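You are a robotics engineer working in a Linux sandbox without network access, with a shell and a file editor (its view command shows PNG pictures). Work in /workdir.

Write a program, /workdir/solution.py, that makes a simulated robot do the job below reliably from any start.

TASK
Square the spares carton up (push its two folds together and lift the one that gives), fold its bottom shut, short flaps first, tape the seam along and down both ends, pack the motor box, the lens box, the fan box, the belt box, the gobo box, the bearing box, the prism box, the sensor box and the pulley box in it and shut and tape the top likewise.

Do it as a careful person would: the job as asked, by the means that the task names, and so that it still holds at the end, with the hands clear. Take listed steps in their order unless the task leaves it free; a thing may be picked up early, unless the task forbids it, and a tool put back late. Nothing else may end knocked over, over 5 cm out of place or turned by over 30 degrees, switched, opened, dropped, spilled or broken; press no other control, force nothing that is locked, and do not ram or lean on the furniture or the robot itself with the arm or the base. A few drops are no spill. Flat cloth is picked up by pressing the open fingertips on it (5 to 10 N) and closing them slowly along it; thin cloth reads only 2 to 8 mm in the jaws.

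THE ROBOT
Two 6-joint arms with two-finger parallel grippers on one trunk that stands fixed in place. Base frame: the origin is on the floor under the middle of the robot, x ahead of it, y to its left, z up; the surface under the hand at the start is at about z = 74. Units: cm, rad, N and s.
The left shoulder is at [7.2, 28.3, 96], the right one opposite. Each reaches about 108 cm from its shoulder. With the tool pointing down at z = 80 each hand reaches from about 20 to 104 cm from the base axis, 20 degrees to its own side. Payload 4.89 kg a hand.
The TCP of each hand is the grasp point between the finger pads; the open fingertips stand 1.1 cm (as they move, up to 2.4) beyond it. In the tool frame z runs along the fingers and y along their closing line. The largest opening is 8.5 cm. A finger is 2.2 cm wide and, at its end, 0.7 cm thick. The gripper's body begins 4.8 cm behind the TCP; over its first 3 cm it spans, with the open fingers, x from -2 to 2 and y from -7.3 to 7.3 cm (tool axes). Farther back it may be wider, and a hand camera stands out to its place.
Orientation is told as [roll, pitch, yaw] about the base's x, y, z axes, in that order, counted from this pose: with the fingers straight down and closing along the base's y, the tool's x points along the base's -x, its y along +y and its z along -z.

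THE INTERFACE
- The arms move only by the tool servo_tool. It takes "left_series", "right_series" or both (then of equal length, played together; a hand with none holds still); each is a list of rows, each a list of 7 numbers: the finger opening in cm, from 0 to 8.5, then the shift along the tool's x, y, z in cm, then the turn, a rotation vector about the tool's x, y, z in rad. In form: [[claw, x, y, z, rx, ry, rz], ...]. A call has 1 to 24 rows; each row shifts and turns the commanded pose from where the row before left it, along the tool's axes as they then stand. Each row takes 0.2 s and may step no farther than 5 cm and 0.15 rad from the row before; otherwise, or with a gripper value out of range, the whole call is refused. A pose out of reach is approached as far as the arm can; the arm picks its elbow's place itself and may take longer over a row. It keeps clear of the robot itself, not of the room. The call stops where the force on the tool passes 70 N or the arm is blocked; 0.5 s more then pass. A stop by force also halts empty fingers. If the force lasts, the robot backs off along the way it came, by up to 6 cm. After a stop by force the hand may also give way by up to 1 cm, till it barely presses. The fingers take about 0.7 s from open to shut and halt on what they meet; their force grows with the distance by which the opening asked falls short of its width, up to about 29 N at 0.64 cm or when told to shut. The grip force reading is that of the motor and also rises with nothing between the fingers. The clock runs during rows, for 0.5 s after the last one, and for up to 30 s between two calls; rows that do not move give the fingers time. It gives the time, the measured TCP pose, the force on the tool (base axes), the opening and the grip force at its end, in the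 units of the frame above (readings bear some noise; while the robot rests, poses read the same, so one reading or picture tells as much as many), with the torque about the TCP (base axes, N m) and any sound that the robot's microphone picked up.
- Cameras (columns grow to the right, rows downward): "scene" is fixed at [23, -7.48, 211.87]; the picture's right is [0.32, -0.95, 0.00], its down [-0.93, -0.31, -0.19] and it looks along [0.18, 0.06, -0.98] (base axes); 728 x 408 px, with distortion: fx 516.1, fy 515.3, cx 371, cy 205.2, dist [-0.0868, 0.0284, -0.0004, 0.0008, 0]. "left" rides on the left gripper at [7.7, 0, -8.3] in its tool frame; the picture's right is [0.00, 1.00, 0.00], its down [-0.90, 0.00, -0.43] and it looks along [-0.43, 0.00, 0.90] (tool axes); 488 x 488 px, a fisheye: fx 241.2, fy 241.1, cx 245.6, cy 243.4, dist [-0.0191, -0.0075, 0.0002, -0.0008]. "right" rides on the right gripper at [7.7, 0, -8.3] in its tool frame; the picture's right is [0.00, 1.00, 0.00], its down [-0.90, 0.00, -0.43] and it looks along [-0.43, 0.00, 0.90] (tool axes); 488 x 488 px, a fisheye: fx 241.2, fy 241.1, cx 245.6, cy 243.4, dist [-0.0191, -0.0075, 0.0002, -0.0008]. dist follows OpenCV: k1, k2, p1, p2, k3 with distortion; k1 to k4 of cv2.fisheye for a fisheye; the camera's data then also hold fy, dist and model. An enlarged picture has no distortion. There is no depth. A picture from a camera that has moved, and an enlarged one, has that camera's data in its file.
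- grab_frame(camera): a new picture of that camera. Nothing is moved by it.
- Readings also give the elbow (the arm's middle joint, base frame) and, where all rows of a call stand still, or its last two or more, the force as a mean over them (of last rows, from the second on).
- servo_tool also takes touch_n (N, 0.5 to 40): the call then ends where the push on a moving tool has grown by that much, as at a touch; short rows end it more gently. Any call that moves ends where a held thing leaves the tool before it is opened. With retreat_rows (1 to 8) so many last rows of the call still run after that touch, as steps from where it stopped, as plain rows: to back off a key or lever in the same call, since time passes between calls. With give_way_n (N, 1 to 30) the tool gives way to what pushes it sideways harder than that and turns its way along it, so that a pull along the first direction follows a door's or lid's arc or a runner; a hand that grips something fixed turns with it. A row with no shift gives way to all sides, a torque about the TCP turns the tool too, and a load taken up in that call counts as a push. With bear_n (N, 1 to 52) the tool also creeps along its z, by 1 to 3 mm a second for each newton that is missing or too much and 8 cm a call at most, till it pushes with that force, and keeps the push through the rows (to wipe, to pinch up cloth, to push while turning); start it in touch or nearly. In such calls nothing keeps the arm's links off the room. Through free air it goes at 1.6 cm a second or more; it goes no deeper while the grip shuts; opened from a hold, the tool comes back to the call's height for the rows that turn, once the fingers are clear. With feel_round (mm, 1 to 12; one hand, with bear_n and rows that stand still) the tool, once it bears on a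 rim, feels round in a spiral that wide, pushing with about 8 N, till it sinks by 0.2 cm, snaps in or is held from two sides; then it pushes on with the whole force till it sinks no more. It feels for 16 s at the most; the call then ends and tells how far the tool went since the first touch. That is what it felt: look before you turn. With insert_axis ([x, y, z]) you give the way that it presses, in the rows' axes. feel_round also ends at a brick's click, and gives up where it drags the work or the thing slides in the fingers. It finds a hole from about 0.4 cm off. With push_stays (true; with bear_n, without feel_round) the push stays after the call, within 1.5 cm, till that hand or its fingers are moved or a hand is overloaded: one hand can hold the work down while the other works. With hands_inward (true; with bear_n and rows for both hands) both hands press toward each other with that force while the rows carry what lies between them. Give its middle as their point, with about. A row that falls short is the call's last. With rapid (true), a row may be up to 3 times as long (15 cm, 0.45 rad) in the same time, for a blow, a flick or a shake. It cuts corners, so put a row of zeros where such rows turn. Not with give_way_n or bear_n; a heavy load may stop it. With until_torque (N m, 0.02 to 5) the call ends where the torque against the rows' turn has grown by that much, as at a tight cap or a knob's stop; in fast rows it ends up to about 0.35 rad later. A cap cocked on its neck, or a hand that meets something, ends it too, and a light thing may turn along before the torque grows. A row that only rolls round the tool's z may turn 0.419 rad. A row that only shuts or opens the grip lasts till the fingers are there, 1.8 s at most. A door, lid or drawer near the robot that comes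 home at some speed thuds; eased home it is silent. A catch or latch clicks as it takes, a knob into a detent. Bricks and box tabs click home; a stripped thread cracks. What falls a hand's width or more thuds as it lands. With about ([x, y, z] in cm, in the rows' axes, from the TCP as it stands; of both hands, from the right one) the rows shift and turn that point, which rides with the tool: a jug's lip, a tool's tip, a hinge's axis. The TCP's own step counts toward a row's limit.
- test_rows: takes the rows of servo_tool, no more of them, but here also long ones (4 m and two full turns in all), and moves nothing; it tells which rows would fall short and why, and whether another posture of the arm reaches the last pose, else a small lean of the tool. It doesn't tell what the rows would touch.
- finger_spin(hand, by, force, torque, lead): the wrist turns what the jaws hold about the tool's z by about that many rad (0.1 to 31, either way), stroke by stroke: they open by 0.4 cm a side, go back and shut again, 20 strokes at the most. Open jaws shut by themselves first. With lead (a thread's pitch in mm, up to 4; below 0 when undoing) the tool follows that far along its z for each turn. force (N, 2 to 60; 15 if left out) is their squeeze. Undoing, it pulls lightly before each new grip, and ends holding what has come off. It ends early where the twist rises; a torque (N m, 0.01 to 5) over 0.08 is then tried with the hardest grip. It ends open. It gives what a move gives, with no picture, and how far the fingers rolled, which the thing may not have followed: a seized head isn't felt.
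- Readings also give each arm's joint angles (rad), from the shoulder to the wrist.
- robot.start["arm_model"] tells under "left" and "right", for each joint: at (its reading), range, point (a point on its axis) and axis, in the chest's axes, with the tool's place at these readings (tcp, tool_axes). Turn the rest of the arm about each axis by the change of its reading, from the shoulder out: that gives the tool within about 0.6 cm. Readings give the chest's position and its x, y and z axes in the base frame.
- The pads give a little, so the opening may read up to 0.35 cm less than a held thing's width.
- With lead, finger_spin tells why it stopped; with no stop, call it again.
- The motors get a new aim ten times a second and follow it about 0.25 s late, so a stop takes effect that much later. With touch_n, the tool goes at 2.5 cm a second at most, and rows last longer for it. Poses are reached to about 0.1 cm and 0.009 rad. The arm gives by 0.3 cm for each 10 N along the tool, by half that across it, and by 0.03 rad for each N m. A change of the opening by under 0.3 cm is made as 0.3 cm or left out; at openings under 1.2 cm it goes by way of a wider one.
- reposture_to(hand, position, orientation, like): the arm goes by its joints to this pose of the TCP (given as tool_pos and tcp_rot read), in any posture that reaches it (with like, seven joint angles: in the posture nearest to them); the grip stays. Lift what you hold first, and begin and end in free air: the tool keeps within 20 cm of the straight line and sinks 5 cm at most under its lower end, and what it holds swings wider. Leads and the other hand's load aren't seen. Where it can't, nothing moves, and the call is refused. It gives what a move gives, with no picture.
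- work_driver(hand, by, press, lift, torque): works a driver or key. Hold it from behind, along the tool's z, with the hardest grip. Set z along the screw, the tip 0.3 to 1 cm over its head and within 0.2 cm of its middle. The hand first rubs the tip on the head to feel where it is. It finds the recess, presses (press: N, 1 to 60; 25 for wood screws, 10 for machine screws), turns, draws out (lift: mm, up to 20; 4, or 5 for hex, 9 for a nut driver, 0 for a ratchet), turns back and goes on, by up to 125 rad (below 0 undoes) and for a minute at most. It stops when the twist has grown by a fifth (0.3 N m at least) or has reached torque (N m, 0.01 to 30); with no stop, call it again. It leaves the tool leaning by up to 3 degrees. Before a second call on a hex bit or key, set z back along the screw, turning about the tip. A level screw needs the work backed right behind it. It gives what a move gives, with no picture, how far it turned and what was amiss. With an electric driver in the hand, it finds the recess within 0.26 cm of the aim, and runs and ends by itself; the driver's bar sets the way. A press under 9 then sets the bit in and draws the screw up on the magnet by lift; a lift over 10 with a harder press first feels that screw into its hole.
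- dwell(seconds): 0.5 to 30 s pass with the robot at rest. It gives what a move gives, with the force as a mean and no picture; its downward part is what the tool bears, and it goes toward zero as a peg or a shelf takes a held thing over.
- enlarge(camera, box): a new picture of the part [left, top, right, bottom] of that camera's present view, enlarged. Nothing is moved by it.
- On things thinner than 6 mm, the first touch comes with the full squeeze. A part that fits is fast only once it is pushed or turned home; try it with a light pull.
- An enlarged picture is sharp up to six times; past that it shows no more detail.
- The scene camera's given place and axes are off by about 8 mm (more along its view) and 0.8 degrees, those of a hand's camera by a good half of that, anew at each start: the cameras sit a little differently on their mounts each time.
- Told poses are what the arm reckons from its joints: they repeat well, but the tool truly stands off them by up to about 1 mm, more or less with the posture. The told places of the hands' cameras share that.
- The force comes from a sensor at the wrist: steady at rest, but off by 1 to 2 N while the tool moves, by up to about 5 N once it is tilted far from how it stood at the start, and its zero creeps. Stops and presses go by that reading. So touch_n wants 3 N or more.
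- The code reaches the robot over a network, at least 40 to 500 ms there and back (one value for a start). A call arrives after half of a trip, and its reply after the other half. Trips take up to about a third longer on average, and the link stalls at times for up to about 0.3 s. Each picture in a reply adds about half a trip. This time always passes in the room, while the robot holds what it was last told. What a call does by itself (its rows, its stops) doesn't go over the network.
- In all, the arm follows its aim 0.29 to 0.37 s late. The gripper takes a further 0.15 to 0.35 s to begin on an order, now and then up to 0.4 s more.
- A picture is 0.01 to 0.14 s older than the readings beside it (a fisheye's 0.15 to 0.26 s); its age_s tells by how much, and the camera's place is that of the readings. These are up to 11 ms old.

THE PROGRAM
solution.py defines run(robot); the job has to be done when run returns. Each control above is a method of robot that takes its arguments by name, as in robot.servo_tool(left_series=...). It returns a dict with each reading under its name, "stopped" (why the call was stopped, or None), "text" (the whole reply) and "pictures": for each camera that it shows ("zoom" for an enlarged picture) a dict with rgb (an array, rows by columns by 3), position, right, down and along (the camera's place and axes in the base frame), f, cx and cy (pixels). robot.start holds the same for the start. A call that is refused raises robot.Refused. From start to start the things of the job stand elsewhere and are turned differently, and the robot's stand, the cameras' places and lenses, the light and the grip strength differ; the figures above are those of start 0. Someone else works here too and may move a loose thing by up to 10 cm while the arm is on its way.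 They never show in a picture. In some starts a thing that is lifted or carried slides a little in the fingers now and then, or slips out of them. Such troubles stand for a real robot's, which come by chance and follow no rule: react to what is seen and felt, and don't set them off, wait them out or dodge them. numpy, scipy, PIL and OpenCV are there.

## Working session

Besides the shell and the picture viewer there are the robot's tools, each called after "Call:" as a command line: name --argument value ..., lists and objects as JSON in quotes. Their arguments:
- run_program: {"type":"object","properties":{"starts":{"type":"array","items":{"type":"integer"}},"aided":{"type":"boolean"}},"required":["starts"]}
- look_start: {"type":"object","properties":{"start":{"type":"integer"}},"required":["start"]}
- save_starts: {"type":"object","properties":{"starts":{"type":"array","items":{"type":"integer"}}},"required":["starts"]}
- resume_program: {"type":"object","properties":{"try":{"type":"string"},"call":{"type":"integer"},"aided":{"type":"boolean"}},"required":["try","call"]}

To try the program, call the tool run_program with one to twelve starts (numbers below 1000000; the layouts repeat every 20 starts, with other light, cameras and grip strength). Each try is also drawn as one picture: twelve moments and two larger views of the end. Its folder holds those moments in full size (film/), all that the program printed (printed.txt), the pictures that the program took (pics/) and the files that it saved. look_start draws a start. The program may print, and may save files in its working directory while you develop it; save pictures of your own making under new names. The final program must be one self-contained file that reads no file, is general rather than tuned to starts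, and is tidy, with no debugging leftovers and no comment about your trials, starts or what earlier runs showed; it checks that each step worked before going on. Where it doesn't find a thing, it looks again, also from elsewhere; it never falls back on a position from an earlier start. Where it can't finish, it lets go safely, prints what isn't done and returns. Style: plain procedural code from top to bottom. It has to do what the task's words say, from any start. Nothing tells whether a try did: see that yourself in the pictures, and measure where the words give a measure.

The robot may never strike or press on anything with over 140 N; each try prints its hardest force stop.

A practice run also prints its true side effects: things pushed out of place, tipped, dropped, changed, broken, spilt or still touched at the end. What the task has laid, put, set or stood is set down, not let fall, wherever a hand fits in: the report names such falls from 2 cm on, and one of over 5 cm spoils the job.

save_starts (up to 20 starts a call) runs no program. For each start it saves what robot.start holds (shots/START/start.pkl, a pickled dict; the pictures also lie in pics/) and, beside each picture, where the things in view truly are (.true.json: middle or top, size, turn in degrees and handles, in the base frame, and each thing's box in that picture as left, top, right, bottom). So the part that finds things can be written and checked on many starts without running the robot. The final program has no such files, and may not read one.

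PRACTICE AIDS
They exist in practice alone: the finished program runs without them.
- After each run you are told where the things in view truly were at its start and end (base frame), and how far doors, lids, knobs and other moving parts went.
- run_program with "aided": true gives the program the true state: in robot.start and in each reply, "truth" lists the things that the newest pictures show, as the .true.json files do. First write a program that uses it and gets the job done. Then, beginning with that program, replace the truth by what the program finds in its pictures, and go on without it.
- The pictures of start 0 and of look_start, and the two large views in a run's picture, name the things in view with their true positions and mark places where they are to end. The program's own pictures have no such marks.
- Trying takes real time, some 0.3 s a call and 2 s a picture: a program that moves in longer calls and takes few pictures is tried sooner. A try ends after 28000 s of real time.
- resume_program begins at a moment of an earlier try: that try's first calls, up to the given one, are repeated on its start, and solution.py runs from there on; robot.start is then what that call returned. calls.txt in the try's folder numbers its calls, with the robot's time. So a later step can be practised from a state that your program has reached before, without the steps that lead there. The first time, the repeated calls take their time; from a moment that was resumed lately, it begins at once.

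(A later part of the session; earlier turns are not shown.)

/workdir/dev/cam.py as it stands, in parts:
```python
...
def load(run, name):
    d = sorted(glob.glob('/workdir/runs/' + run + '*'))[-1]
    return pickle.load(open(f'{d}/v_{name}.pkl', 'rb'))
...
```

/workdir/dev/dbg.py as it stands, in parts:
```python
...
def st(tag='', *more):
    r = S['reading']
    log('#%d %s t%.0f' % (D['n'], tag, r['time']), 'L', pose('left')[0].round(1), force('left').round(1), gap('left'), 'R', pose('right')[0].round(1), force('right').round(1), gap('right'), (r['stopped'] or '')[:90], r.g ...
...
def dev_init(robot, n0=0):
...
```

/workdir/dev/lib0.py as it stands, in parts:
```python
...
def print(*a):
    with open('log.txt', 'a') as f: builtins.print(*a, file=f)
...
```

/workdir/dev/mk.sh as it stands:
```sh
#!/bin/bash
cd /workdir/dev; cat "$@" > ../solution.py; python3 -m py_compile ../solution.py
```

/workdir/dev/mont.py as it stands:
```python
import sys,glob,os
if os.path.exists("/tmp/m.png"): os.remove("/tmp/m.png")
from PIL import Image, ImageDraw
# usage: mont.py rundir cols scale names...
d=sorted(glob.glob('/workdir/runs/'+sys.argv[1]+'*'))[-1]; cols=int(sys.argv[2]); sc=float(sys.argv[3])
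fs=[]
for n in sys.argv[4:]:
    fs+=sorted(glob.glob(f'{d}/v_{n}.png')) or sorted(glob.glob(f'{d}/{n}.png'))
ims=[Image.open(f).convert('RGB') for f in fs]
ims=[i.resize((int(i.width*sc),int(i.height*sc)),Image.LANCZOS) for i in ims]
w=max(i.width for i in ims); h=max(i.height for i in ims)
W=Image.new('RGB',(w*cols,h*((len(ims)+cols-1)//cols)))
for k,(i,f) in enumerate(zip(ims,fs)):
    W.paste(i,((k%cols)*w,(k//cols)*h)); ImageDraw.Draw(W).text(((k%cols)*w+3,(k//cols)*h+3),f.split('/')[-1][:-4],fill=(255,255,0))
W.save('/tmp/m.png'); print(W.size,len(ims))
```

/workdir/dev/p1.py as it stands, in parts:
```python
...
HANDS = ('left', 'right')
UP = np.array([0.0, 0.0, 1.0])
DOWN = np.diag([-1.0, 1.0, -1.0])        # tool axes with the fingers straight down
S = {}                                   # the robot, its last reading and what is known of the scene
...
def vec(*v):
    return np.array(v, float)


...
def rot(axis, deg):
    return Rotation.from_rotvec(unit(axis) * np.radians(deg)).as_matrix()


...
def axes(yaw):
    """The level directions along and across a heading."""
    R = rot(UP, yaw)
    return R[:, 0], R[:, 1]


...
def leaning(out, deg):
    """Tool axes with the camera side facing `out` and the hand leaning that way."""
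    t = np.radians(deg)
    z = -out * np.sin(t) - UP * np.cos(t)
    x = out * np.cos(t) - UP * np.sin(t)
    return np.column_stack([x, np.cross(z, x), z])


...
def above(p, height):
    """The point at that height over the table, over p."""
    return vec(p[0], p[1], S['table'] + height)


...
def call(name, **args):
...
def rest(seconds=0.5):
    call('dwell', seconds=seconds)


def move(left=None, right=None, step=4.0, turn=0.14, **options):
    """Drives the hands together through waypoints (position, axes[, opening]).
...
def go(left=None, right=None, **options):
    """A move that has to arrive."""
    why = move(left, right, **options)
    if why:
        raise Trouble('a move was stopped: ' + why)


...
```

Call:
run_program --starts '[5,17]' --aided true

```text
start 5: the program ran to its end; ended at 29 s after 26 calls; force stops 0; side effects: none; picture: runs/039_start5/film.png
truly, at the start (base frame, cm): motor box middle [59.2, 10.5, 75.8], turned 4.0 degrees; spares carton inside top [44.8, -35.6, 81.8], turned 9.0 degrees; lens box middle [49.5, 6.8, 75.6], turned -4.0 degrees; fan box middle [66.0, -7.9, 75.2], turned -18.0 degrees; belt box middle [53.0, -8.9, 75.1], turned -25.0 degrees; gobo box middle [71.1, 2.8, 75.0], turned -24.0 degrees; bearing box middle [67.1, 13.3, 75.4], turned -52.0 degrees; prism box middle [41.0, 10.9, 75.5], turned 15.0 degrees; sensor box middle [43.2, -7.3, 75.0], turned -155.0 degrees; pulley box middle [48.8, 17.4, 75.3], turned -62.0 degrees; spares carton back bottom flap middle [60.4, -37.6, 75.1], turned to 0.0 degrees (shut 90.0, open 0.0); spares carton front bottom flap middle [45.5, -40.0, 74.2], turned to 0.0 degrees (shut 90.0, open 0.0); spares carton left bottom flap middle [42.0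, -40.2, 74.8], turned to 0.0 degrees (shut 90.0, open 0.0); spares carton back wall middle [59.0, -29.1, 75.1], turned to 178.0 degrees (shut 90.0, open 0.0); red tape gun middle [53.0, -66.6, 76.9], turned -2.0 degrees; spares carton left wall middle [40.7, -32.0, 74.8], turned to 2.0 degrees (shut 90.0, open 0.0)
truly, at the end (base frame, cm): motor box middle [59.2, 10.5, 75.8], turned 4.0 degrees; spares carton inside top [44.8, -35.6, 81.8], turned 9.0 degrees; lens box middle [49.5, 6.8, 75.6], turned -4.0 degrees; fan box middle [66.0, -7.9, 75.2], turned -18.0 degrees; belt box middle [53.0, -8.9, 75.1], turned -25.0 degrees; gobo box middle [71.1, 2.8, 75.0], turned -24.0 degrees; bearing box middle [67.1, 13.3, 75.4], turned -52.0 degrees; prism box middle [41.0, 10.9, 75.5], turned 15.0 degrees; sensor box middle [43.2, -7.3, 75.0], turned -155.0 degrees; pulley box middle [48.8, 17.4, 75.3], turned -62.0 degrees; red tape gun middle [53.0, -66.6, 76.9], turned -2.0 degrees; spares carton back bottom flap middle [60.4, -37.6, 75.1], turned to 0.0 degrees (shut 90.0, open 0.0); spares carton front bottom flap middle [45.5, -40.0, 74.2], turned to 0.0 degrees (shut 90.0, open 0.0); spares carton left bottom flap middle [42.0, -40.2, 74.8], turned to 0.0 degrees (shut 90.0, open 0.0); spares carton back wall middle [59.0, -29.1, 75.1], turned to 178.0 degrees (shut 90.0, open 0.0); spares carton left wall middle [40.7, -32.0, 74.8], turned to 2.0 degrees (shut 90.0, open 0.0)
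truly, parts that move: spares carton back bottom flap turns from 90 (shut) to 0 (open) degrees: 0 at the start, 0 to 0 on the way, 0 at the end; spares carton front bottom flap turns from 90 (shut) to 0 (open) degrees: 0 at the start, 0 to 0 on the way, 0 at the end; spares carton left bottom flap turns from 90 (shut) to 0 (open) degrees: 0 at the start, 0 to 0 on the way, 0 at the end; spares carton back wall turns from 90 (shut) to 0 (open) degrees: 178 at the start, 178 to 178 on the way, 178 at the end; spares carton left wall turns from 90 (shut) to 0 (open) degrees: 2 at the start, 2 to 2 on the way, 2 at the end; spares carton left top flap turns from 90 (shut) to 0 (open) degrees: 0 at the start, 0 to 0 on the way, 0 at the end

start 17: the program ran to its end; ended at 35 s after 26 calls; force stops 0; side effects: none; picture: runs/039_start17/film.png
truly, at the start (base frame, cm): motor box middle [44.4, 33.8, 75.8], turned 97.0 degrees; spares carton inside top [59.2, -2.4, 81.8], turned -123.0 degrees; lens box middle [67.8, 21.7, 75.6], turned 57.0 degrees; fan box middle [78.0, 23.1, 75.2], turned -109.0 degrees; belt box middle [57.1, 19.3, 75.1], turned -165.0 degrees; gobo box middle [57.3, 31.3, 75.0], turned -112.0 degrees; bearing box middle [72.8, 13.1, 75.4], turned -105.0 degrees; prism box middle [79.5, 29.7, 75.5], turned 1.0 degrees; sensor box middle [67.7, 33.1, 75.0], turned 119.0 degrees; pulley box middle [48.6, 21.1, 75.3], turned -118.0 degrees; spares carton back wall middle [54.5, -17.3, 75.1], turned to 178.0 degrees (shut 90.0, open 0.0); spares carton back bottom flap middle [47.3, -12.5, 75.1], turned to 0.0 degrees (shut 90.0, open 0.0); spares carton right bottom flap middle [45.6, -15.7, 74.4], turned to -0.0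 degrees (shut 90.0, open 0.0); spares carton back top flap middle [61.7, -22.0, 75.1], turned to 0.0 degrees (shut 90.0, open 0.0); spares carton front bottom flap middle [55.5, 0.0, 74.2], turned to 0.0 degrees (shut 90.0, open 0.0); spares carton left wall middle [64.6, -1.8, 74.8], turned to 2.0 degrees (shut 90.0, open 0.0)
truly, at the end (base frame, cm): motor box middle [44.4, 33.8, 75.8], turned 97.0 degrees; spares carton inside top [59.2, -2.4, 81.8], turned -123.0 degrees; lens box middle [67.8, 21.7, 75.6], turned 57.0 degrees; fan box middle [78.0, 23.1, 75.2], turned -109.0 degrees; belt box middle [57.1, 19.3, 75.1], turned -165.0 degrees; gobo box middle [57.3, 31.3, 75.0], turned -112.0 degrees; bearing box middle [72.8, 13.1, 75.4], turned -105.0 degrees; prism box middle [79.5, 29.7, 75.5], turned 1.0 degrees; sensor box middle [67.7, 33.1, 75.0], turned 119.0 degrees; pulley box middle [48.6, 21.1, 75.3], turned -118.0 degrees; red tape gun middle [54.6, -46.7, 76.9], turned 7.0 degrees; spares carton left bottom flap middle [57.7, 2.7, 74.8], turned to 0.0 degrees (shut 90.0, open 0.0); spares carton front bottom flap middle [55.5, 0.0, 74.2], turned to 0.0 degrees (shut 90.0, open 0.0); spares carton left wall middle [64.6, -1.8, 74.8], turned to 2.0 degrees (shut 90.0, open 0.0); spares carton left top flap middle [71.5, -6.4, 74.8], turned to 0.0 degrees (shut 90.0, open 0.0)
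truly, parts that move: spares carton back wall turns from 90 (shut) to 0 (open) degrees: 178 at the start, 178 to 178 on the way, 178 at the end; spares carton back bottom flap turns from 90 (shut) to 0 (open) degrees: 0 at the start, 0 to 0 on the way, 0 at the end; spares carton right bottom flap turns from 90 (shut) to 0 (open) degrees: -0 at the start, -0 to -0 on the way, -0 at the end; spares carton back top flap turns from 90 (shut) to 0 (open) degrees: 0 at the start, 0 to 0 on the way, 0 at the end; spares carton front bottom flap turns from 90 (shut) to 0 (open) degrees: 0 at the start, 0 to 0 on the way, 0 at the end; spares carton left wall turns from 90 (shut) to 0 (open) degrees: 2 at the start, 2 to 2 on the way, 2 at the end; spares carton left bottom flap turns from 90 (shut) to 0 (open) degrees: 0 at the start, 0 to 0 on the way, 0 at the end; spares carton left top flap turns from 90 (shut) to 0 (open) degrees: 0 at the start, 0 to 0 on the way, 0 at the end
```

```bash
cd /workdir/dev; grep '^#' ../runs/039*/log.txt; ls ../runs/039*/ ../runs/039*/pics | head -70 | tr '\n' ' '; python3 mont.py 039 5 0.75 'l[0-9]' 'l??' 'r[0-9]' 'r??'
```

```text
../runs/039_start17/log.txt:#3 None t7 L [ 57.   14.  109.3] [ 0.   0.5 -1. ] 8.53 R [ 57.1 -47.9 109.2] [-1.2 -0.9 -0.7] 8.53  
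../runs/039_start17/log.txt:#8 None t14 L [ 50.7  26.5 102.6] [0.3 1.  0.3] 8.53 R [ 50.6 -60.5 102.6] [ 0.   0.5 -0.2] 8.53  
../runs/039_start17/log.txt:#13 None t21 L [43.3 14.  94.9] [0.3 0.8 0.6] 8.53 R [ 43.3 -48.   94.8] [ 0.6 -0.8  1.1] 8.53  
../runs/039_start17/log.txt:#18 None t27 L [53.9 13.4 95.4] [0.2 0.8 0.5] 8.53 R [ 53.9 -47.5  95.5] [-1.   0.3 -0.6] 8.53  
../runs/039_start17/log.txt:#23 None t32 L [ 57.4  26.5 100.4] [ 1.3  2.  -1.2] 8.53 R [ 57.4 -60.5 100.4] [-1.4 -0.6 -1.3] 8.53  
../runs/039_start5/log.txt:#3 None t5 L [ 57.   13.9 109.2] [-1.8  0.  -0.1] 8.52 R [ 57.  -48.  109.3] [-0.8 -1.5 -0.1] 8.52  
../runs/039_start5/log.txt:#8 None t11 L [ 50.7  26.5 102.6] [ 0.2  2.1 -0.7] 8.52 R [ 50.6 -60.5 102.7] [ 0.3  0.4 -0.5] 8.52  
../runs/039_start5/log.txt:#13 None t17 L [43.3 14.  94.8] [1.  2.  0.2] 8.52 R [ 43.2 -48.   94.9] [ 0.5  0.2 -0.3] 8.52  
../runs/039_start5/log.txt:#18 None t22 L [53.9 13.5 95.5] [-0.3  0.  -0.2] 8.52 R [ 53.8 -47.5  95.5] [-1.  -0.3  0.1] 8.52  
../runs/039_start5/log.txt:#23 None t27 L [ 57.4  26.5 100.5] [-0.8 -0.2  0.1] 8.52 R [ 57.3 -60.5 100.4] [-0.2 -1.3  0.3] 8.52  
../runs/039_start17/: calls.txt film film.png log.txt pics printed.txt q004.pkl q005.pkl q006.pkl q009.pkl q010.pkl q011.pkl q014.pkl q015.pkl q016.pkl q019.pkl q020.pkl q021.pkl q024.pkl q025.pkl q026.pkl solution.py v_l13.png v_l18.png v_l23.png v_l3.png v_l8.png v_r14.png v_r19.png v_r24.png v_r4.png v_r9.png v_s10.png v_s15.png v_s20.png v_s25.png v_s5.png  ../runs/039_start17/pics: 000_left.json 000_left.png 000_right.json 000_right.png 000_scene.json 000_scene.png 005_left.json 005_left.png 006_right.json 006_right.png 007_scene.json 007_scene.png 011_left.json 011_left.png 012_right.json 012_right.png 013_scene.json 013_scene.png 016_left.json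 016_left.png 018_right.json 018_right.png 019_scene.json 019_scene.png 022_left.json 022_left.png 024_right.json 024_right.png 025_scene.json 025_scene.png (1830, 732) 10
```

View /tmp/m.png

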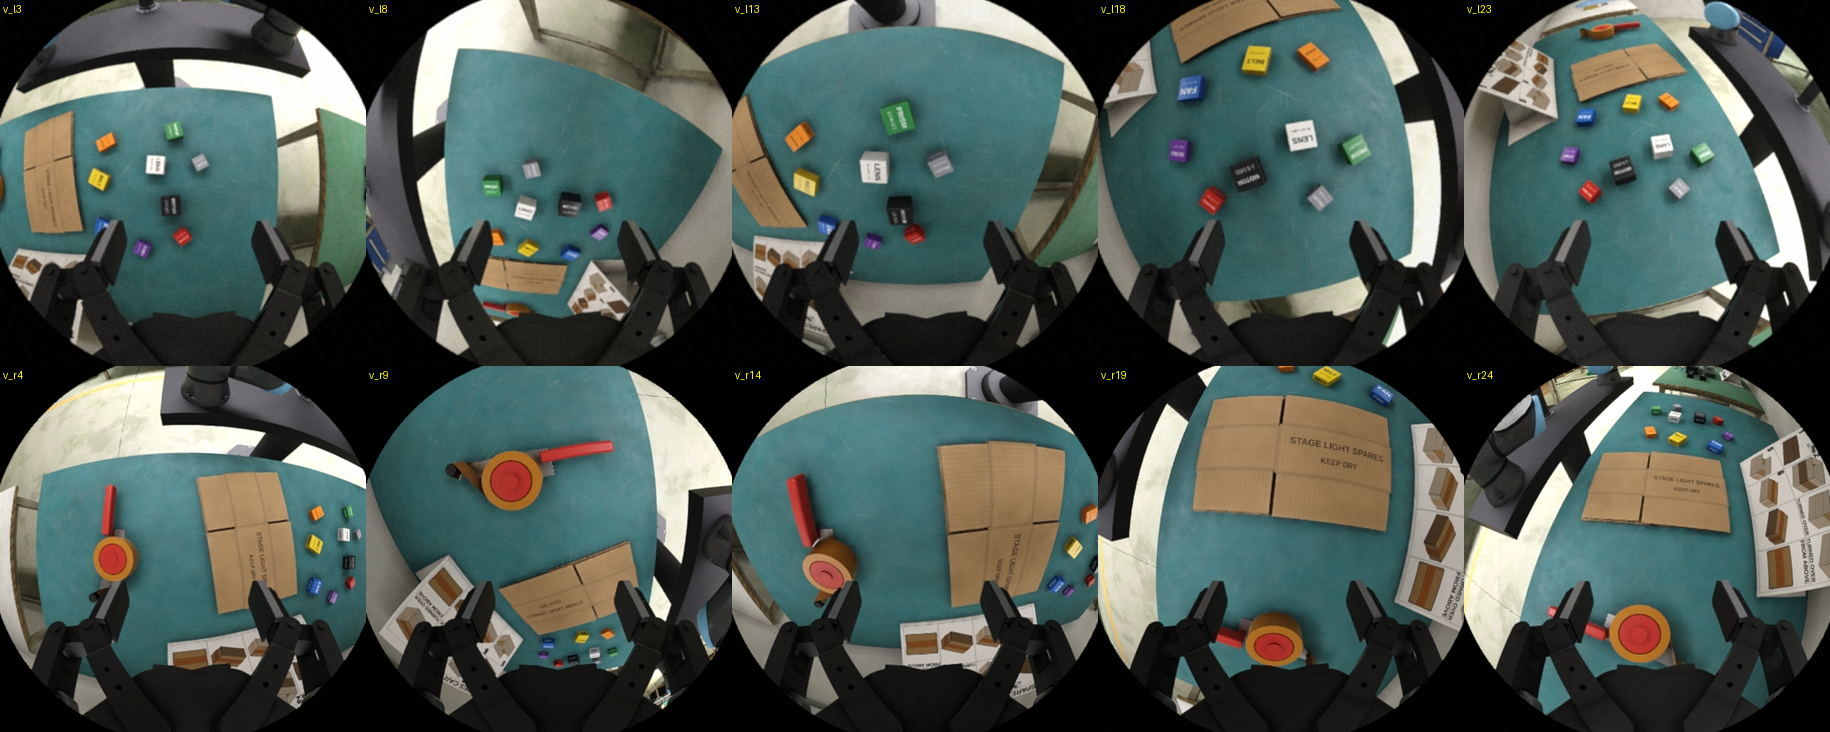

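```bash
cd /workdir/dev; cat > p2.py <<'EOF'


# ---------------------------------------------------------------- cameras

LENS = vec(7.7, 0, -8.3)                 # a hand's camera in its tool frame
GAZE = vec(-0.4307, 0, 0.9025)
CLEAR_ROWS = 0.58                        # the share of a hand's picture above its fingers


def corrected(picture, error):
    """The picture with its camera shifted and turned in the camera's own axes."""
    C = np.column_stack([picture['right'], picture['down'], picture['along']])
    turned = C @ Rotation.from_rotvec(np.radians(error[3:])).as_matrix()
    return dict(picture, position=picture['position'] + C @ error[:3],
                right=turned[:, 0], down=turned[:, 1], along=turned[:, 2])


def project(picture, points):
    d = np.asarray(points, float) - picture['position']
    x, y, z = d @ picture['right'], d @ picture['down'], d @ picture['along']
    r = np.hypot(x, y) + 1e-9
    t = np.arctan2(r, z)
    s = t * np.polyval([*picture['dist'][::-1], 1], np.minimum(t * t, 1.5)) / r
    return np.stack([picture['cx'] + picture['f'] * x * s, picture['cy'] + picture['fy'] * y * s], -1)


def rays(picture, pixels):
    u, v = (pixels[..., 0] - picture['cx']) / picture['f'], (pixels[..., 1] - picture['cy']) / picture['fy']
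    t = r = np.hypot(u, v) + 1e-9
    for _ in range(6):
        t = r / np.polyval([*picture['dist'][::-1], 1], t * t)
    local = np.stack([u / r * np.sin(t), v / r * np.sin(t), np.cos(t)], -1)
    return local @ np.array([picture['right'], picture['down'], picture['along']])


def in_view(picture, pixels):
    rows, cols = picture['rgb'].shape[:2]
    return ((np.hypot(pixels[..., 0] - cols / 2, pixels[..., 1] - rows / 2) < 0.47 * cols)
            & (pixels[..., 1] < CLEAR_ROWS * rows))


def sample(image, pixels):
    """The image's values at any array of pixel positions."""
    flat = pixels.reshape(-1, 2).astype(np.float32)
    padded = np.resize(flat, (-(-len(flat) // 1000), 1000, 2))
    values = cv2.remap(image, padded, None, cv2.INTER_LINEAR, borderMode=cv2.BORDER_REPLICATE)
    return values.reshape(-1, *image.shape[2:])[:len(flat)].reshape(*pixels.shape[:-1], *image.shape[2:])


def level_grid(centre, half, per_cm):
    """Points of a level square; rows run along x and columns along y."""
    k = np.arange(-half * per_cm, half * per_cm + 1) / per_cm
    return centre + np.stack([*np.meshgrid(k, k, indexing='ij'), np.zeros((len(k), len(k)))], -1)


def mount_error(pictures, centre):
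    """The camera's error on its mount, from marks that several views share."""
    grid = level_grid(centre, 32, 8)
    sift = cv2.SIFT_create(nfeatures=1200, contrastThreshold=0.012)
    marks = []
    for p in pictures:
        pixels = project(p, grid)
        grey = cv2.cvtColor(sample(p['rgb'], pixels), cv2.COLOR_RGB2GRAY)
        keys, codes = sift.detectAndCompute(grey, in_view(p, pixels).astype(np.uint8))
        at = sample(grid.astype(np.float32), np.array([k.pt for k in keys]) - 0.25)
        marks.append((at, project(p, at), codes))
    pairs = []
    for i in range(len(pictures)):
        for j in range(i):
            (a, pa, ca), (b, pb, cb) = marks[i], marks[j]
            near = np.linalg.norm(a[:, None] - b, axis=-1) < 7
            unlike = np.where(near, (ca ** 2).sum(1)[:, None] + (cb ** 2).sum(1) - 2 * ca @ cb.T, 1e6)
            best = unlike.argmin(1)
            two = np.sort(unlike, axis=1)[:, :2]
            sure = (two[:, 0] < np.minimum(0.55 * two[:, 1], 6e4)) & (unlike.argmin(0)[best] == np.arange(len(a)))
            pairs.append((i, j, pa[sure], pb[best[sure]]))

    def misses(error):
        views = [corrected(p, error) for p in pictures]
        out = []
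        for i, j, pa, pb in pairs:
            normal = np.cross(rays(views[i], pa), rays(views[j], pb))
            out.append(normal @ (views[i]['position'] - views[j]['position']) / np.linalg.norm(normal, axis=1))
        return np.concatenate(out)

    error = np.zeros(6)
    for scale in (0.5, 0.15, 0.06):
        error = least_squares(lambda e: np.r_[misses(e), 0.05 * e], error, loss='cauchy', f_scale=scale).x
    return error, misses(error)
EOF
cat > ov.py <<'EOF'
import pickle,glob,sys,time
for f in ('p1.py','p2.py'): exec(open('/workdir/dev/'+f).read())
np.set_printoptions(precision=2, suppress=True, linewidth=170)
S['table']=74.0
def pics(run,cam=None):
    d=sorted(glob.glob('/workdir/runs/'+run+'*'))[-1]
    P=[dict(pickle.load(open(f,'rb')),n=int(f[-7:-4])) for f in sorted(glob.glob(d+'/q*.pkl'))]
    return [p for p in P if cam is None or p['cam']==cam]
def save(im,f='/tmp/m.png'): cv2.imwrite(f,np.ascontiguousarray(im[...,::-1]))
def tile(ims,cols):
    h=max(i.shape[0] for i in ims); w=max(i.shape[1] for i in ims); W=np.zeros((h*-(-len(ims)//cols),w*cols,3),np.uint8)
    for k,i in enumerate(ims): W[k//cols*h:k//cols*h+i.shape[0],k%cols*w:k%cols*w+i.shape[1]]=i if i.ndim==3 else i[...,None]
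    return W
EOF
python3 - <<'EOF'
exec(open('ov.py').read())
ims=[]
for run in ('039_start5','039_start17'):
  for h,c in (('left',(54,10,75)),('right',(54,-42,75))):
    P=pics(run,h); t=time.time(); e,m=mount_error(P,vec(*c)); print(run,h,e,len(m),(abs(m)<.1).sum(),np.median(abs(m)),time.time()-t)
    for k in range(5): print('    ',mount_error(P[:k]+P[k+1:],vec(*c))[0])
    if h=='left':
      T={}
      for p in P: T.update(p['truth'])
      for p in P[1:4]:
        q=corrected(p,e); im=cv2.resize(p['rgb'],None,fx=3,fy=3,interpolation=cv2.INTER_CUBIC)
        for n,t in T.items():
            if n.endswith(' box'):
                R=rot(UP,t['yaw']); X=np.array(t['centre'])+np.array([[1,1,1],[1,-1,1],[-1,-1,1],[-1,1,1]])*np.array(t['size'])/2@R.T
                cv2.polylines(im,[((project(q,X)*3+1)*16).astype(np.int32)],True,(255,0,255),1,cv2.LINE_AA,4)
        ims.append(im[380:900,400:1000])
save(tile(ims,3))
EOF
```

```text
039_start5 left [-0.41 -0.03  0.81  0.15  0.22 -1.01] 265 141 0.08386761334656863 1.1391820907592773
     [-0.36 -0.11  0.78  0.03  0.14 -0.85]
     [-0.36  0.13  0.78  0.41  0.18 -1.26]
     [-0.37  0.29  0.66  0.6   0.18 -0.56]
     [-0.4  -0.3   0.54 -0.21  0.17 -0.56]
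     [-0.56  0.02  1.27  0.17  0.53 -1.27]
039_start5 right [-0.26  0.1   0.16 -0.14 -0.32  0.09] 270 141 0.08683925491894759 1.0307374000549316
     [-0.19  0.16  0.71 -0.09 -0.5   0.35]
     [-0.28  0.14  0.11 -0.08 -0.31  0.09]
     [-0.3   0.05  0.07 -0.2  -0.26  0.37]
     [-0.04  0.13  0.75 -0.1  -0.58  0.37]
     [-0.34  0.02 -0.3  -0.22 -0.11 -0.34]
039_start17 left [ 0.32  0.47 -0.01  0.15  0.4   0.06] 475 269 0.07545373221235939 1.0755929946899414
     [ 0.29  0.48  0.21  0.18  0.45 -0.04]
     [ 0.32  0.46  0.03  0.14  0.41 -0.  ]
     [ 0.36  0.41 -0.22  0.05  0.34  0.28]
     [ 0.37  0.58  0.17  0.29  0.33 -0.11]
     [0.29 0.46 0.03 0.13 0.45 0.03]
039_start17 right [ 0.06 -0.72  0.25 -0.29  0.01 -0.07] 247 149 0.06109945515544882 0.9885694980621338
     [-0.75  2.5   7.5   4.34 -1.59  9.58]
     [ 0.07 -0.7   0.13 -0.28  0.03 -0.21]
     [ 0.04 -0.74  0.36 -0.28  0.02 -0.11]
     [ 0.12 -0.55  0.51 -0.08 -0.03  0.2 ]
     [ 0.04 -0.74  0.45 -0.31  0.    0.06]
```

View /tmp/m.png

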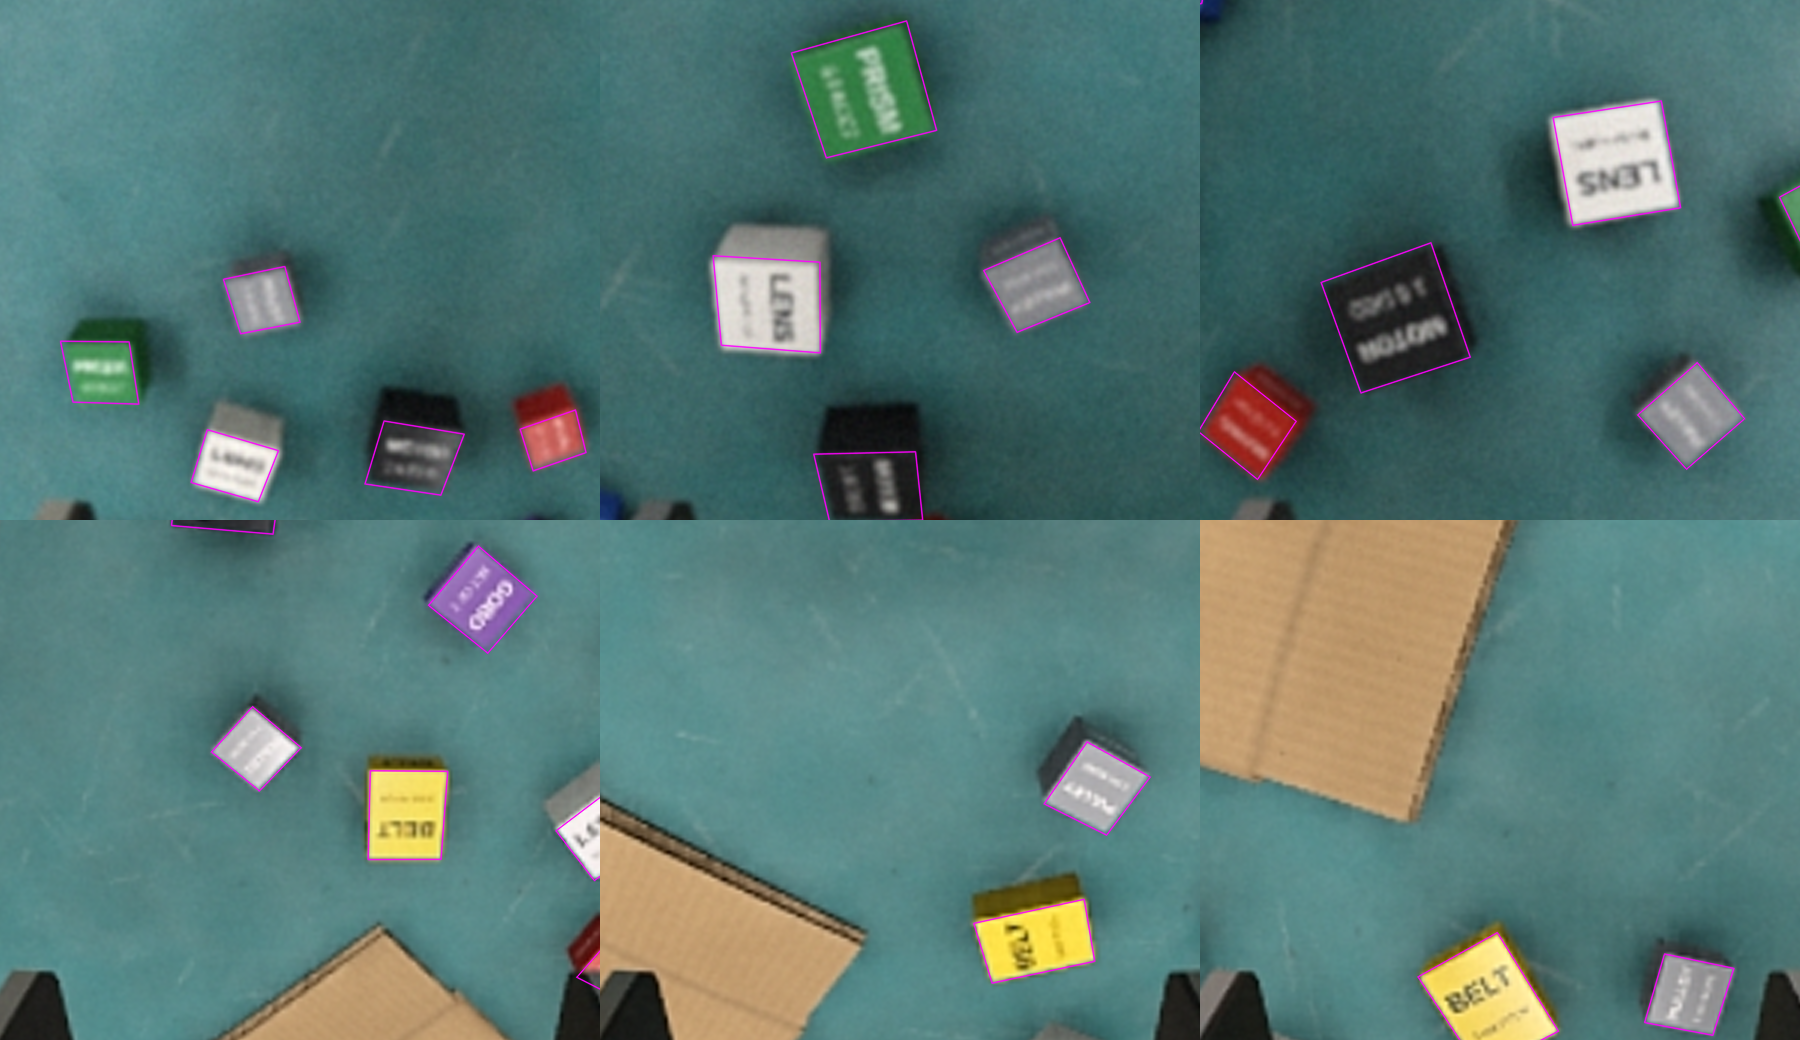

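```bash
cd /workdir/dev; cat > e13.py <<'EOF'
def run(robot):
    dev_init(robot)
    go(left=(above(S['aim']['left'][0],34),DOWN),right=(above(S['aim']['right'][0],34),DOWN))
    def view(at,yaw,lean,dist):
        R=leaning(-axes(yaw)[0],lean)
        return (above(at,0)-R[:,2]*dist-R@vec(7.7,0,-8.3),R)
    for yaw,lean,dist in ((0,-10,48),(-80,-28,37),(-80,22,37),(0,25,33),(0,-12,30),(80,22,37),(80,-28,37)):
        why=move(left=view((52,14),yaw,lean,dist),right=view((52,-42),yaw,lean,dist)); rest(); st(str(why))
        for h in HANDS: call('grab_frame',camera=h)
EOF
./mk.sh p1.py dbg.py e13.py
```

```text
(no output)
```

Call:
run_program --starts '[27,31,36,29]' --aided true

```text
start 27: the program ran to its end; ended at 38 s after 29 calls; force stops 0; side effects: none; picture: runs/040_start27/film.png
truly, at the start (base frame, cm): spares carton middle [40.5, -7.0, 74.2], turned -79.0 degrees; motor box middle [50.4, 11.2, 75.8], turned 31.0 degrees; spares carton inside top [36.4, -7.8, 81.8], turned -79.0 degrees; lens box middle [59.6, 32.7, 75.6], turned 45.0 degrees; fan box middle [33.6, 31.2, 75.2], turned -156.0 degrees; belt box middle [62.7, 2.6, 75.1], turned 71.0 degrees; gobo box middle [67.2, 21.8, 75.0], turned 51.0 degrees; bearing box middle [29.7, 16.8, 75.4], turned -19.0 degrees; prism box middle [36.6, 14.3, 75.5], turned 58.0 degrees; sensor box middle [48.2, 21.6, 75.0], turned 116.0 degrees; pulley box middle [51.8, 28.3, 75.3], turned 40.0 degrees; spares carton back top flap middle [51.8, -20.1, 75.1], turned to 0.0 degrees (shut 90.0, open 0.0); spares carton back wall middle [43.3, -21.7, 75.1], turned to 178.0 degrees (shut 90.0, open 0.0); spares carton front top flap middle [49.0, -5.4, 74.2], turned to 0.0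 degrees (shut 90.0, open 0.0); spares carton left top flap middle [48.0, -2.0, 74.8], turned to 0.0 degrees (shut 90.0, open 0.0); spares carton left wall middle [39.9, -3.5, 74.8], turned to 2.0 degrees (shut 90.0, open 0.0)
truly, at the end (base frame, cm): spares carton middle [40.5, -7.0, 74.2], turned -79.0 degrees; motor box middle [50.4, 11.2, 75.8], turned 31.0 degrees; spares carton inside top [36.4, -7.8, 81.8], turned -79.0 degrees; lens box middle [59.6, 32.7, 75.6], turned 45.0 degrees; fan box middle [33.6, 31.2, 75.2], turned -156.0 degrees; belt box middle [62.7, 2.6, 75.1], turned 71.0 degrees; gobo box middle [67.2, 21.8, 75.0], turned 51.0 degrees; bearing box middle [29.7, 16.8, 75.4], turned -19.0 degrees; prism box middle [36.6, 14.3, 75.5], turned 58.0 degrees; sensor box middle [48.2, 21.6, 75.0], turned 116.0 degrees; pulley box middle [51.8, 28.3, 75.3], turned 40.0 degrees; spares carton back top flap middle [51.8, -20.1, 75.1], turned to 0.0 degrees (shut 90.0, open 0.0); spares carton back wall middle [43.3, -21.7, 75.1], turned to 178.0 degrees (shut 90.0, open 0.0); spares carton front top flap middle [49.0, -5.4, 74.2], turned to 0.0 degrees (shut 90.0, open 0.0); red tape gun middle [49.5, -43.7, 76.9], turned 27.0 degrees; spares carton back bottom flap middle [34.8, -23.3, 75.1], turned to 0.0 degrees (shut 90.0, open 0.0)
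truly, parts that move: spares carton back top flap turns from 90 (shut) to 0 (open) degrees: 0 at the start, 0 to 0 on the way, 0 at the end; spares carton back wall turns from 90 (shut) to 0 (open) degrees: 178 at the start, 178 to 178 on the way, 178 at the end; spares carton front top flap turns from 90 (shut) to 0 (open) degrees: 0 at the start, 0 to 0 on the way, 0 at the end; spares carton left top flap turns from 90 (shut) to 0 (open) degrees: 0 at the start, 0 to 0 on the way, 0 at the end; spares carton left wall turns from 90 (shut) to 0 (open) degrees: 2 at the start, 2 to 2 on the way, 2 at the end; spares carton right top flap turns from 90 (shut) to 0 (open) degrees: -0 at the start, -0 to -0 on the way, -0 at the end; spares carton right wall turns from 90 (shut) to 0 (open) degrees: 2 at the start, 2 to 2 on the way, 2 at the end; spares carton back bottom flap turns from 90 (shut) to 0 (open) degrees: 0 at the start, 0 to 0 on the way, 0 at the end

start 31: the program ran to its end; ended at 28 s after 29 calls; force stops 0; side effects: none; picture: runs/040_start31/film.png
truly, at the start (base frame, cm): spares carton middle [40.1, -27.4, 74.2], turned -56.0 degrees; motor box middle [36.1, -5.7, 75.8], turned -121.0 degrees; spares carton inside top [36.5, -29.7, 81.8], turned -56.0 degrees; lens box middle [65.3, -6.7, 75.6], turned 130.0 degrees; fan box middle [56.4, 1.8, 75.2], turned 169.0 degrees; belt box middle [66.7, 5.2, 75.1], turned 162.0 degrees; gobo box middle [37.3, 15.5, 75.0], turned -40.0 degrees; bearing box middle [46.9, 16.2, 75.4], turned 150.0 degrees; prism box middle [55.8, -17.0, 75.5], turned -173.0 degrees; sensor box middle [50.3, -5.2, 75.0], turned -117.0 degrees; pulley box middle [35.5, 5.4, 75.3], turned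 162.0 degrees; spares carton back wall middle [48.4, -39.8, 75.1], turned to 178.0 degrees (shut 90.0, open 0.0); spares carton back top flap middle [55.5, -35.1, 75.1], turned to 0.0 degrees (shut 90.0, open 0.0); spares carton back bottom flap middle [41.2, -44.6, 75.1], turned to 0.0 degrees (shut 90.0, open 0.0); red tape gun middle [59.6, -63.5, 76.9], turned 26.0 degrees; carton leaflet middle [85.6, -23.7, 87.3], turned -96.0 degrees
truly, at the end (base frame, cm): spares carton middle [40.1, -27.4, 74.2], turned -56.0 degrees; motor box middle [36.1, -5.7, 75.8], turned -121.0 degrees; spares carton inside top [36.5, -29.7, 81.8], turned -56.0 degrees; lens box middle [65.3, -6.7, 75.6], turned 130.0 degrees; fan box middle [56.4, 1.8, 75.2], turned 169.0 degrees; belt box middle [66.7, 5.2, 75.1], turned 162.0 degrees; gobo box middle [37.3, 15.5, 75.0], turned -40.0 degrees; bearing box middle [46.9, 16.2, 75.4], turned 150.0 degrees; prism box middle [55.8, -17.0, 75.5], turned -173.0 degrees; sensor box middle [50.3, -5.2, 75.0], turned -117.0 degrees; pulley box middle [35.5, 5.4, 75.3], turned 162.0 degrees; spares carton front top flap middle [47.2, -22.6, 74.2], turned to 0.0 degrees (shut 90.0, open 0.0); spares carton left top flap middle [45.0, -19.9, 74.8], turned to 0.0 degrees (shut 90.0, open 0.0); spares carton back top flap middle [55.5, -35.1, 75.1], turned to 0.0 degrees (shut 90.0, open 0.0); spares carton right top flap middle [57.2, -38.2, 74.4], turned to -0.0 degrees (shut 90.0, open 0.0); spares carton left wall middle [38.1, -24.4, 74.8], turned to 2.0 degrees (shut 90.0, open 0.0)
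truly, parts that move: spares carton back wall turns from 90 (shut) to 0 (open) degrees: 178 at the start, 178 to 178 on the way, 178 at the end; spares carton back top flap turns from 90 (shut) to 0 (open) degrees: 0 at the start, 0 to 0 on the way, 0 at the end; spares carton back bottom flap turns from 90 (shut) to 0 (open) degrees: 0 at the start, 0 to 0 on the way, 0 at the end; spares carton front top flap turns from 90 (shut) to 0 (open) degrees: 0 at the start, 0 to 0 on the way, 0 at the end; spares carton left top flap turns from 90 (shut) to 0 (open) degrees: 0 at the start, 0 to 0 on the way, 0 at the end; spares carton left wall turns from 90 (shut) to 0 (open) degrees: 2 at the start, 2 to 2 on the way, 2 at the end; spares carton front bottom flap turns from 90 (shut) to 0 (open) degrees: 0 at the start, 0 to 0 on the way, 0 at the end; spares carton right top flap turns from 90 (shut) to 0 (open) degrees: -0 at the start, -0 to -0 on the way, -0 at the end

start 36: the program ran to its end; ended at 36 s after 29 calls; force stops 0; side effects: none; picture: runs/040_start36/film.png
truly, at the start (base frame, cm): spares carton middle [38.2, -17.9, 74.2], turned -81.0 degrees; motor box middle [34.0, 14.3, 75.8], turned -156.0 degrees; spares carton inside top [34.0, -18.5, 81.8], turned -81.0 degrees; lens box middle [52.6, 25.1, 75.6], turned -113.0 degrees; fan box middle [60.4, 12.8, 75.2], turned 161.0 degrees; belt box middle [67.4, 5.1, 75.1], turned -145.0 degrees; gobo box middle [54.3, 5.0, 75.0], turned -159.0 degrees; bearing box middle [58.4, -3.3, 75.4], turned -64.0 degrees; prism box middle [44.7, 15.6, 75.5], turned 68.0 degrees; sensor box middle [65.3, 25.9, 75.0], turned 142.0 degrees; pulley box middle [44.2, -1.2, 75.3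], turned 114.0 degrees; red tape gun middle [53.9, -50.7, 76.9], turned 8.0 degrees; carton leaflet middle [81.9, -23.7, 87.3], turned -88.0 degrees; spares carton back top flap middle [49.0, -31.4, 75.1], turned to 0.0 degrees (shut 90.0, open 0.0); spares carton back wall middle [40.5, -32.7, 75.1], turned to 178.0 degrees (shut 90.0, open 0.0); spares carton left top flap middle [45.8, -13.2, 74.8], turned to 0.0 degrees (shut 90.0, open 0.0)
truly, at the end (base frame, cm): spares carton middle [38.2, -17.9, 74.2], turned -81.0 degrees; motor box middle [34.0, 14.3, 75.8], turned -156.0 degrees; spares carton inside top [34.0, -18.5, 81.8], turned -81.0 degrees; lens box middle [52.6, 25.1, 75.6], turned -113.0 degrees; fan box middle [60.4, 12.8, 75.2], turned 161.0 degrees; belt box middle [67.4, 5.1, 75.1], turned -145.0 degrees; gobo box middle [54.3, 5.0, 75.0], turned -159.0 degrees; bearing box middle [58.4, -3.3, 75.4], turned -64.0 degrees; prism box middle [44.7, 15.6, 75.5], turned 68.0 degrees; sensor box middle [65.3, 25.9, 75.0], turned 142.0 degrees; pulley box middle [44.2, -1.2, 75.3], turned 114.0 degrees; spares carton back top flap middle [49.0, -31.4, 75.1], turned to 0.0 degrees (shut 90.0, open 0.0); spares carton front top flap middle [46.7, -16.6, 74.2], turned to 0.0 degrees (shut 90.0, open 0.0); spares carton left top flap middle [45.8, -13.2, 74.8], turned to 0.0 degrees (shut 90.0, open 0.0); spares carton back wall middle [40.5, -32.7, 75.1], turned to 178.0 degrees (shut 90.0, open 0.0); spares carton left wall middle [37.6, -14.4, 74.8], turned to 2.0 degrees (shut 90.0, open 0.0)
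truly, parts that move: spares carton back top flap turns from 90 (shut) to 0 (open) degrees: 0 at the start, 0 to 0 on the way, 0 at the end; spares carton back wall turns from 90 (shut) to 0 (open) degrees: 178 at the start, 178 to 178 on the way, 178 at the end; spares carton left top flap turns from 90 (shut) to 0 (open) degrees: 0 at the start, 0 to 0 on the way, 0 at the end; spares carton front top flap turns from 90 (shut) to 0 (open) degrees: 0 at the start, 0 to 0 on the way, 0 at the end; spares carton left wall turns from 90 (shut) to 0 (open) degrees: 2 at the start, 2 to 2 on the way, 2 at the end; spares carton right top flap turns from 90 (shut) to 0 (open) degrees: -0 at the start, -0 to -0 on the way, -0 at the end; spares carton right wall turns from 90 (shut) to 0 (open) degrees: 2 at the start, 2 to 2 on the way, 2 at the end; spares carton right bottom flap turns from 90 (shut) to 0 (open) degrees: -0 at the start, -0 to -0 on the way, -0 at the end

start 29: the program ran to its end; ended at 45 s after 29 calls; force stops 0; side effects: none; picture: runs/040_start29/film.png
truly, at the start (base frame, cm): spares carton middle [51.0, -14.5, 74.2], turned -90.0 degrees; motor box middle [60.5, 3.3, 75.8], turned -61.0 degrees; spares carton inside top [46.8, -14.5, 81.8], turned -90.0 degrees; lens box middle [73.2, 3.4, 75.6], turned 12.0 degrees; fan box middle [70.1, -8.0, 75.2], turned 78.0 degrees; belt box middle [44.0, 7.1, 75.1], turned -100.0 degrees; gobo box middle [52.9, 26.8, 75.0], turned -88.0 degrees; bearing box middle [43.1, 12.5, 75.4], turned 3.0 degrees; prism box middle [54.5, 13.0, 75.5], turned 84.0 degrees; sensor box middle [71.1, 22.5, 75.0], turned 161.0 degrees; pulley box middle [50.8, -0.3, 75.3], turned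 55.0 degrees; spares carton back top flap middle [59.6, -29.5, 75.1], turned to 0.0 degrees (shut 90.0, open 0.0); spares carton back wall middle [51.0, -29.5, 75.1], turned to 178.0 degrees (shut 90.0, open 0.0); spares carton front top flap middle [59.6, -14.5, 74.2], turned to 0.0 degrees (shut 90.0, open 0.0); carton leaflet middle [93.9, -20.0, 87.3], turned -90.0 degrees; spares carton left top flap middle [59.2, -11.0, 74.8], turned to 0.0 degrees (shut 90.0, open 0.0)
truly, at the end (base frame, cm): spares carton middle [51.0, -14.5, 74.2], turned -90.0 degrees; motor box middle [60.5, 3.3, 75.8], turned -61.0 degrees; spares carton inside top [46.8, -14.5, 81.8], turned -90.0 degrees; lens box middle [73.2, 3.4, 75.6], turned 12.0 degrees; fan box middle [70.1, -8.0, 75.2], turned 78.0 degrees; belt box middle [44.0, 7.1, 75.1], turned -100.0 degrees; gobo box middle [52.9, 26.8, 75.0], turned -88.0 degrees; bearing box middle [43.1, 12.5, 75.4], turned 3.0 degrees; prism box middle [54.5, 13.0, 75.5], turned 84.0 degrees; sensor box middle [71.1, 22.5, 75.0], turned 161.0 degrees; pulley box middle [50.8, -0.3, 75.3], turned 55.0 degrees; spares carton back top flap middle [59.6, -29.5, 75.1], turned to 0.0 degrees (shut 90.0, open 0.0); spares carton back wall middle [51.0, -29.5, 75.1], turned to 178.0 degrees (shut 90.0, open 0.0); spares carton front top flap middle [59.6, -14.5, 74.2], turned to 0.0 degrees (shut 90.0, open 0.0); spares carton left top flap middle [59.2, -11.0, 74.8], turned to 0.0 degrees (shut 90.0, open 0.0); spares carton left wall middle [51.0, -11.0, 74.8], turned to 2.0 degrees (shut 90.0, open 0.0)
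truly, parts that move: spares carton back top flap turns from 90 (shut) to 0 (open) degrees: 0 at the start, 0 to 0 on the way, 0 at the end; spares carton back wall turns from 90 (shut) to 0 (open) degrees: 178 at the start, 178 to 178 on the way, 178 at the end; spares carton front top flap turns from 90 (shut) to 0 (open) degrees: 0 at the start, 0 to 0 on the way, 0 at the end; spares carton left top flap turns from 90 (shut) to 0 (open) degrees: 0 at the start, 0 to 0 on the way, 0 at the end; spares carton left wall turns from 90 (shut) to 0 (open) degrees: 2 at the start, 2 to 2 on the way, 2 at the end; spares carton left bottom flap turns from 90 (shut) to 0 (open) degrees: 0 at the start, 0 to 0 on the way, 0 at the end; spares carton front bottom flap turns from 90 (shut) to 0 (open) degrees: 0 at the start, 0 to 0 on the way, 0 at the end; spares carton right wall turns from 90 (shut) to 0 (open) degrees: 2 at the start, 2 to 2 on the way, 2 at the end
```

```bash
cd /workdir/dev; grep -h '^#' ../runs/040*/log.txt | grep -v None; python3 - <<'EOF'
exec(open('ov.py').read())
ims=[]
for s in (27,31,36,29):
  for h,c in (('left',(52,10,75)),('right',(52,-40,75))):
    P=pics('040_start%d'%s,h); t=time.time(); e,m=mount_error(P,vec(*c)); print(s,h,e,len(m),(abs(m)<.1).sum(),np.median(abs(m)).round(3),np.std([mount_error(P[:k]+P[k+1:],vec(*c))[0] for k in range(7)],axis=0))
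    if h=='left': ims+=[cv2.resize(p['rgb'][:300],None,fx=.56,fy=.56,interpolation=cv2.INTER_AREA) for p in P]
save(tile(ims,7))
EOF
```

```text
27 left [-0.01  0.08 -0.17  0.07  0.36  0.07] 1577 826 0.089 [0.01 0.02 0.04 0.01 0.04 0.05]
27 right [-0.01  0.14 -0.35 -0.13  0.31 -0.42] 802 520 0.054 [0.02 0.05 0.1  0.02 0.09 0.22]
31 left [-0.24 -0.18 -0.49  0.02 -0.08  0.41] 658 395 0.071 [0.01 0.07 0.1  0.05 0.07 0.15]
31 right [ 0.2  -0.13 -0.41 -0.34  0.48  0.72] 1967 1476 0.043 [0.02 0.08 0.15 0.04 0.06 0.09]
36 left [0.36 0.44 0.2  0.14 0.27 0.22] 1254 769 0.06 [0.03 0.01 0.04 0.02 0.04 0.08]
36 right [ 0.08 -0.16 -1.15 -0.18 -0.39  0.82] 950 688 0.042 [0.04 0.08 0.15 0.03 0.15 0.24]
29 left [-0.35  0.04 -0.49 -0.23 -0.2  -0.06] 1281 775 0.065 [0.02 0.03 0.06 0.02 0.03 0.06]
29 right [ 0.5  -0.2   1.34  0.27  0.17  0.17] 1355 1023 0.044 [0.04 0.06 0.15 0.03 0.14 0.34]
```

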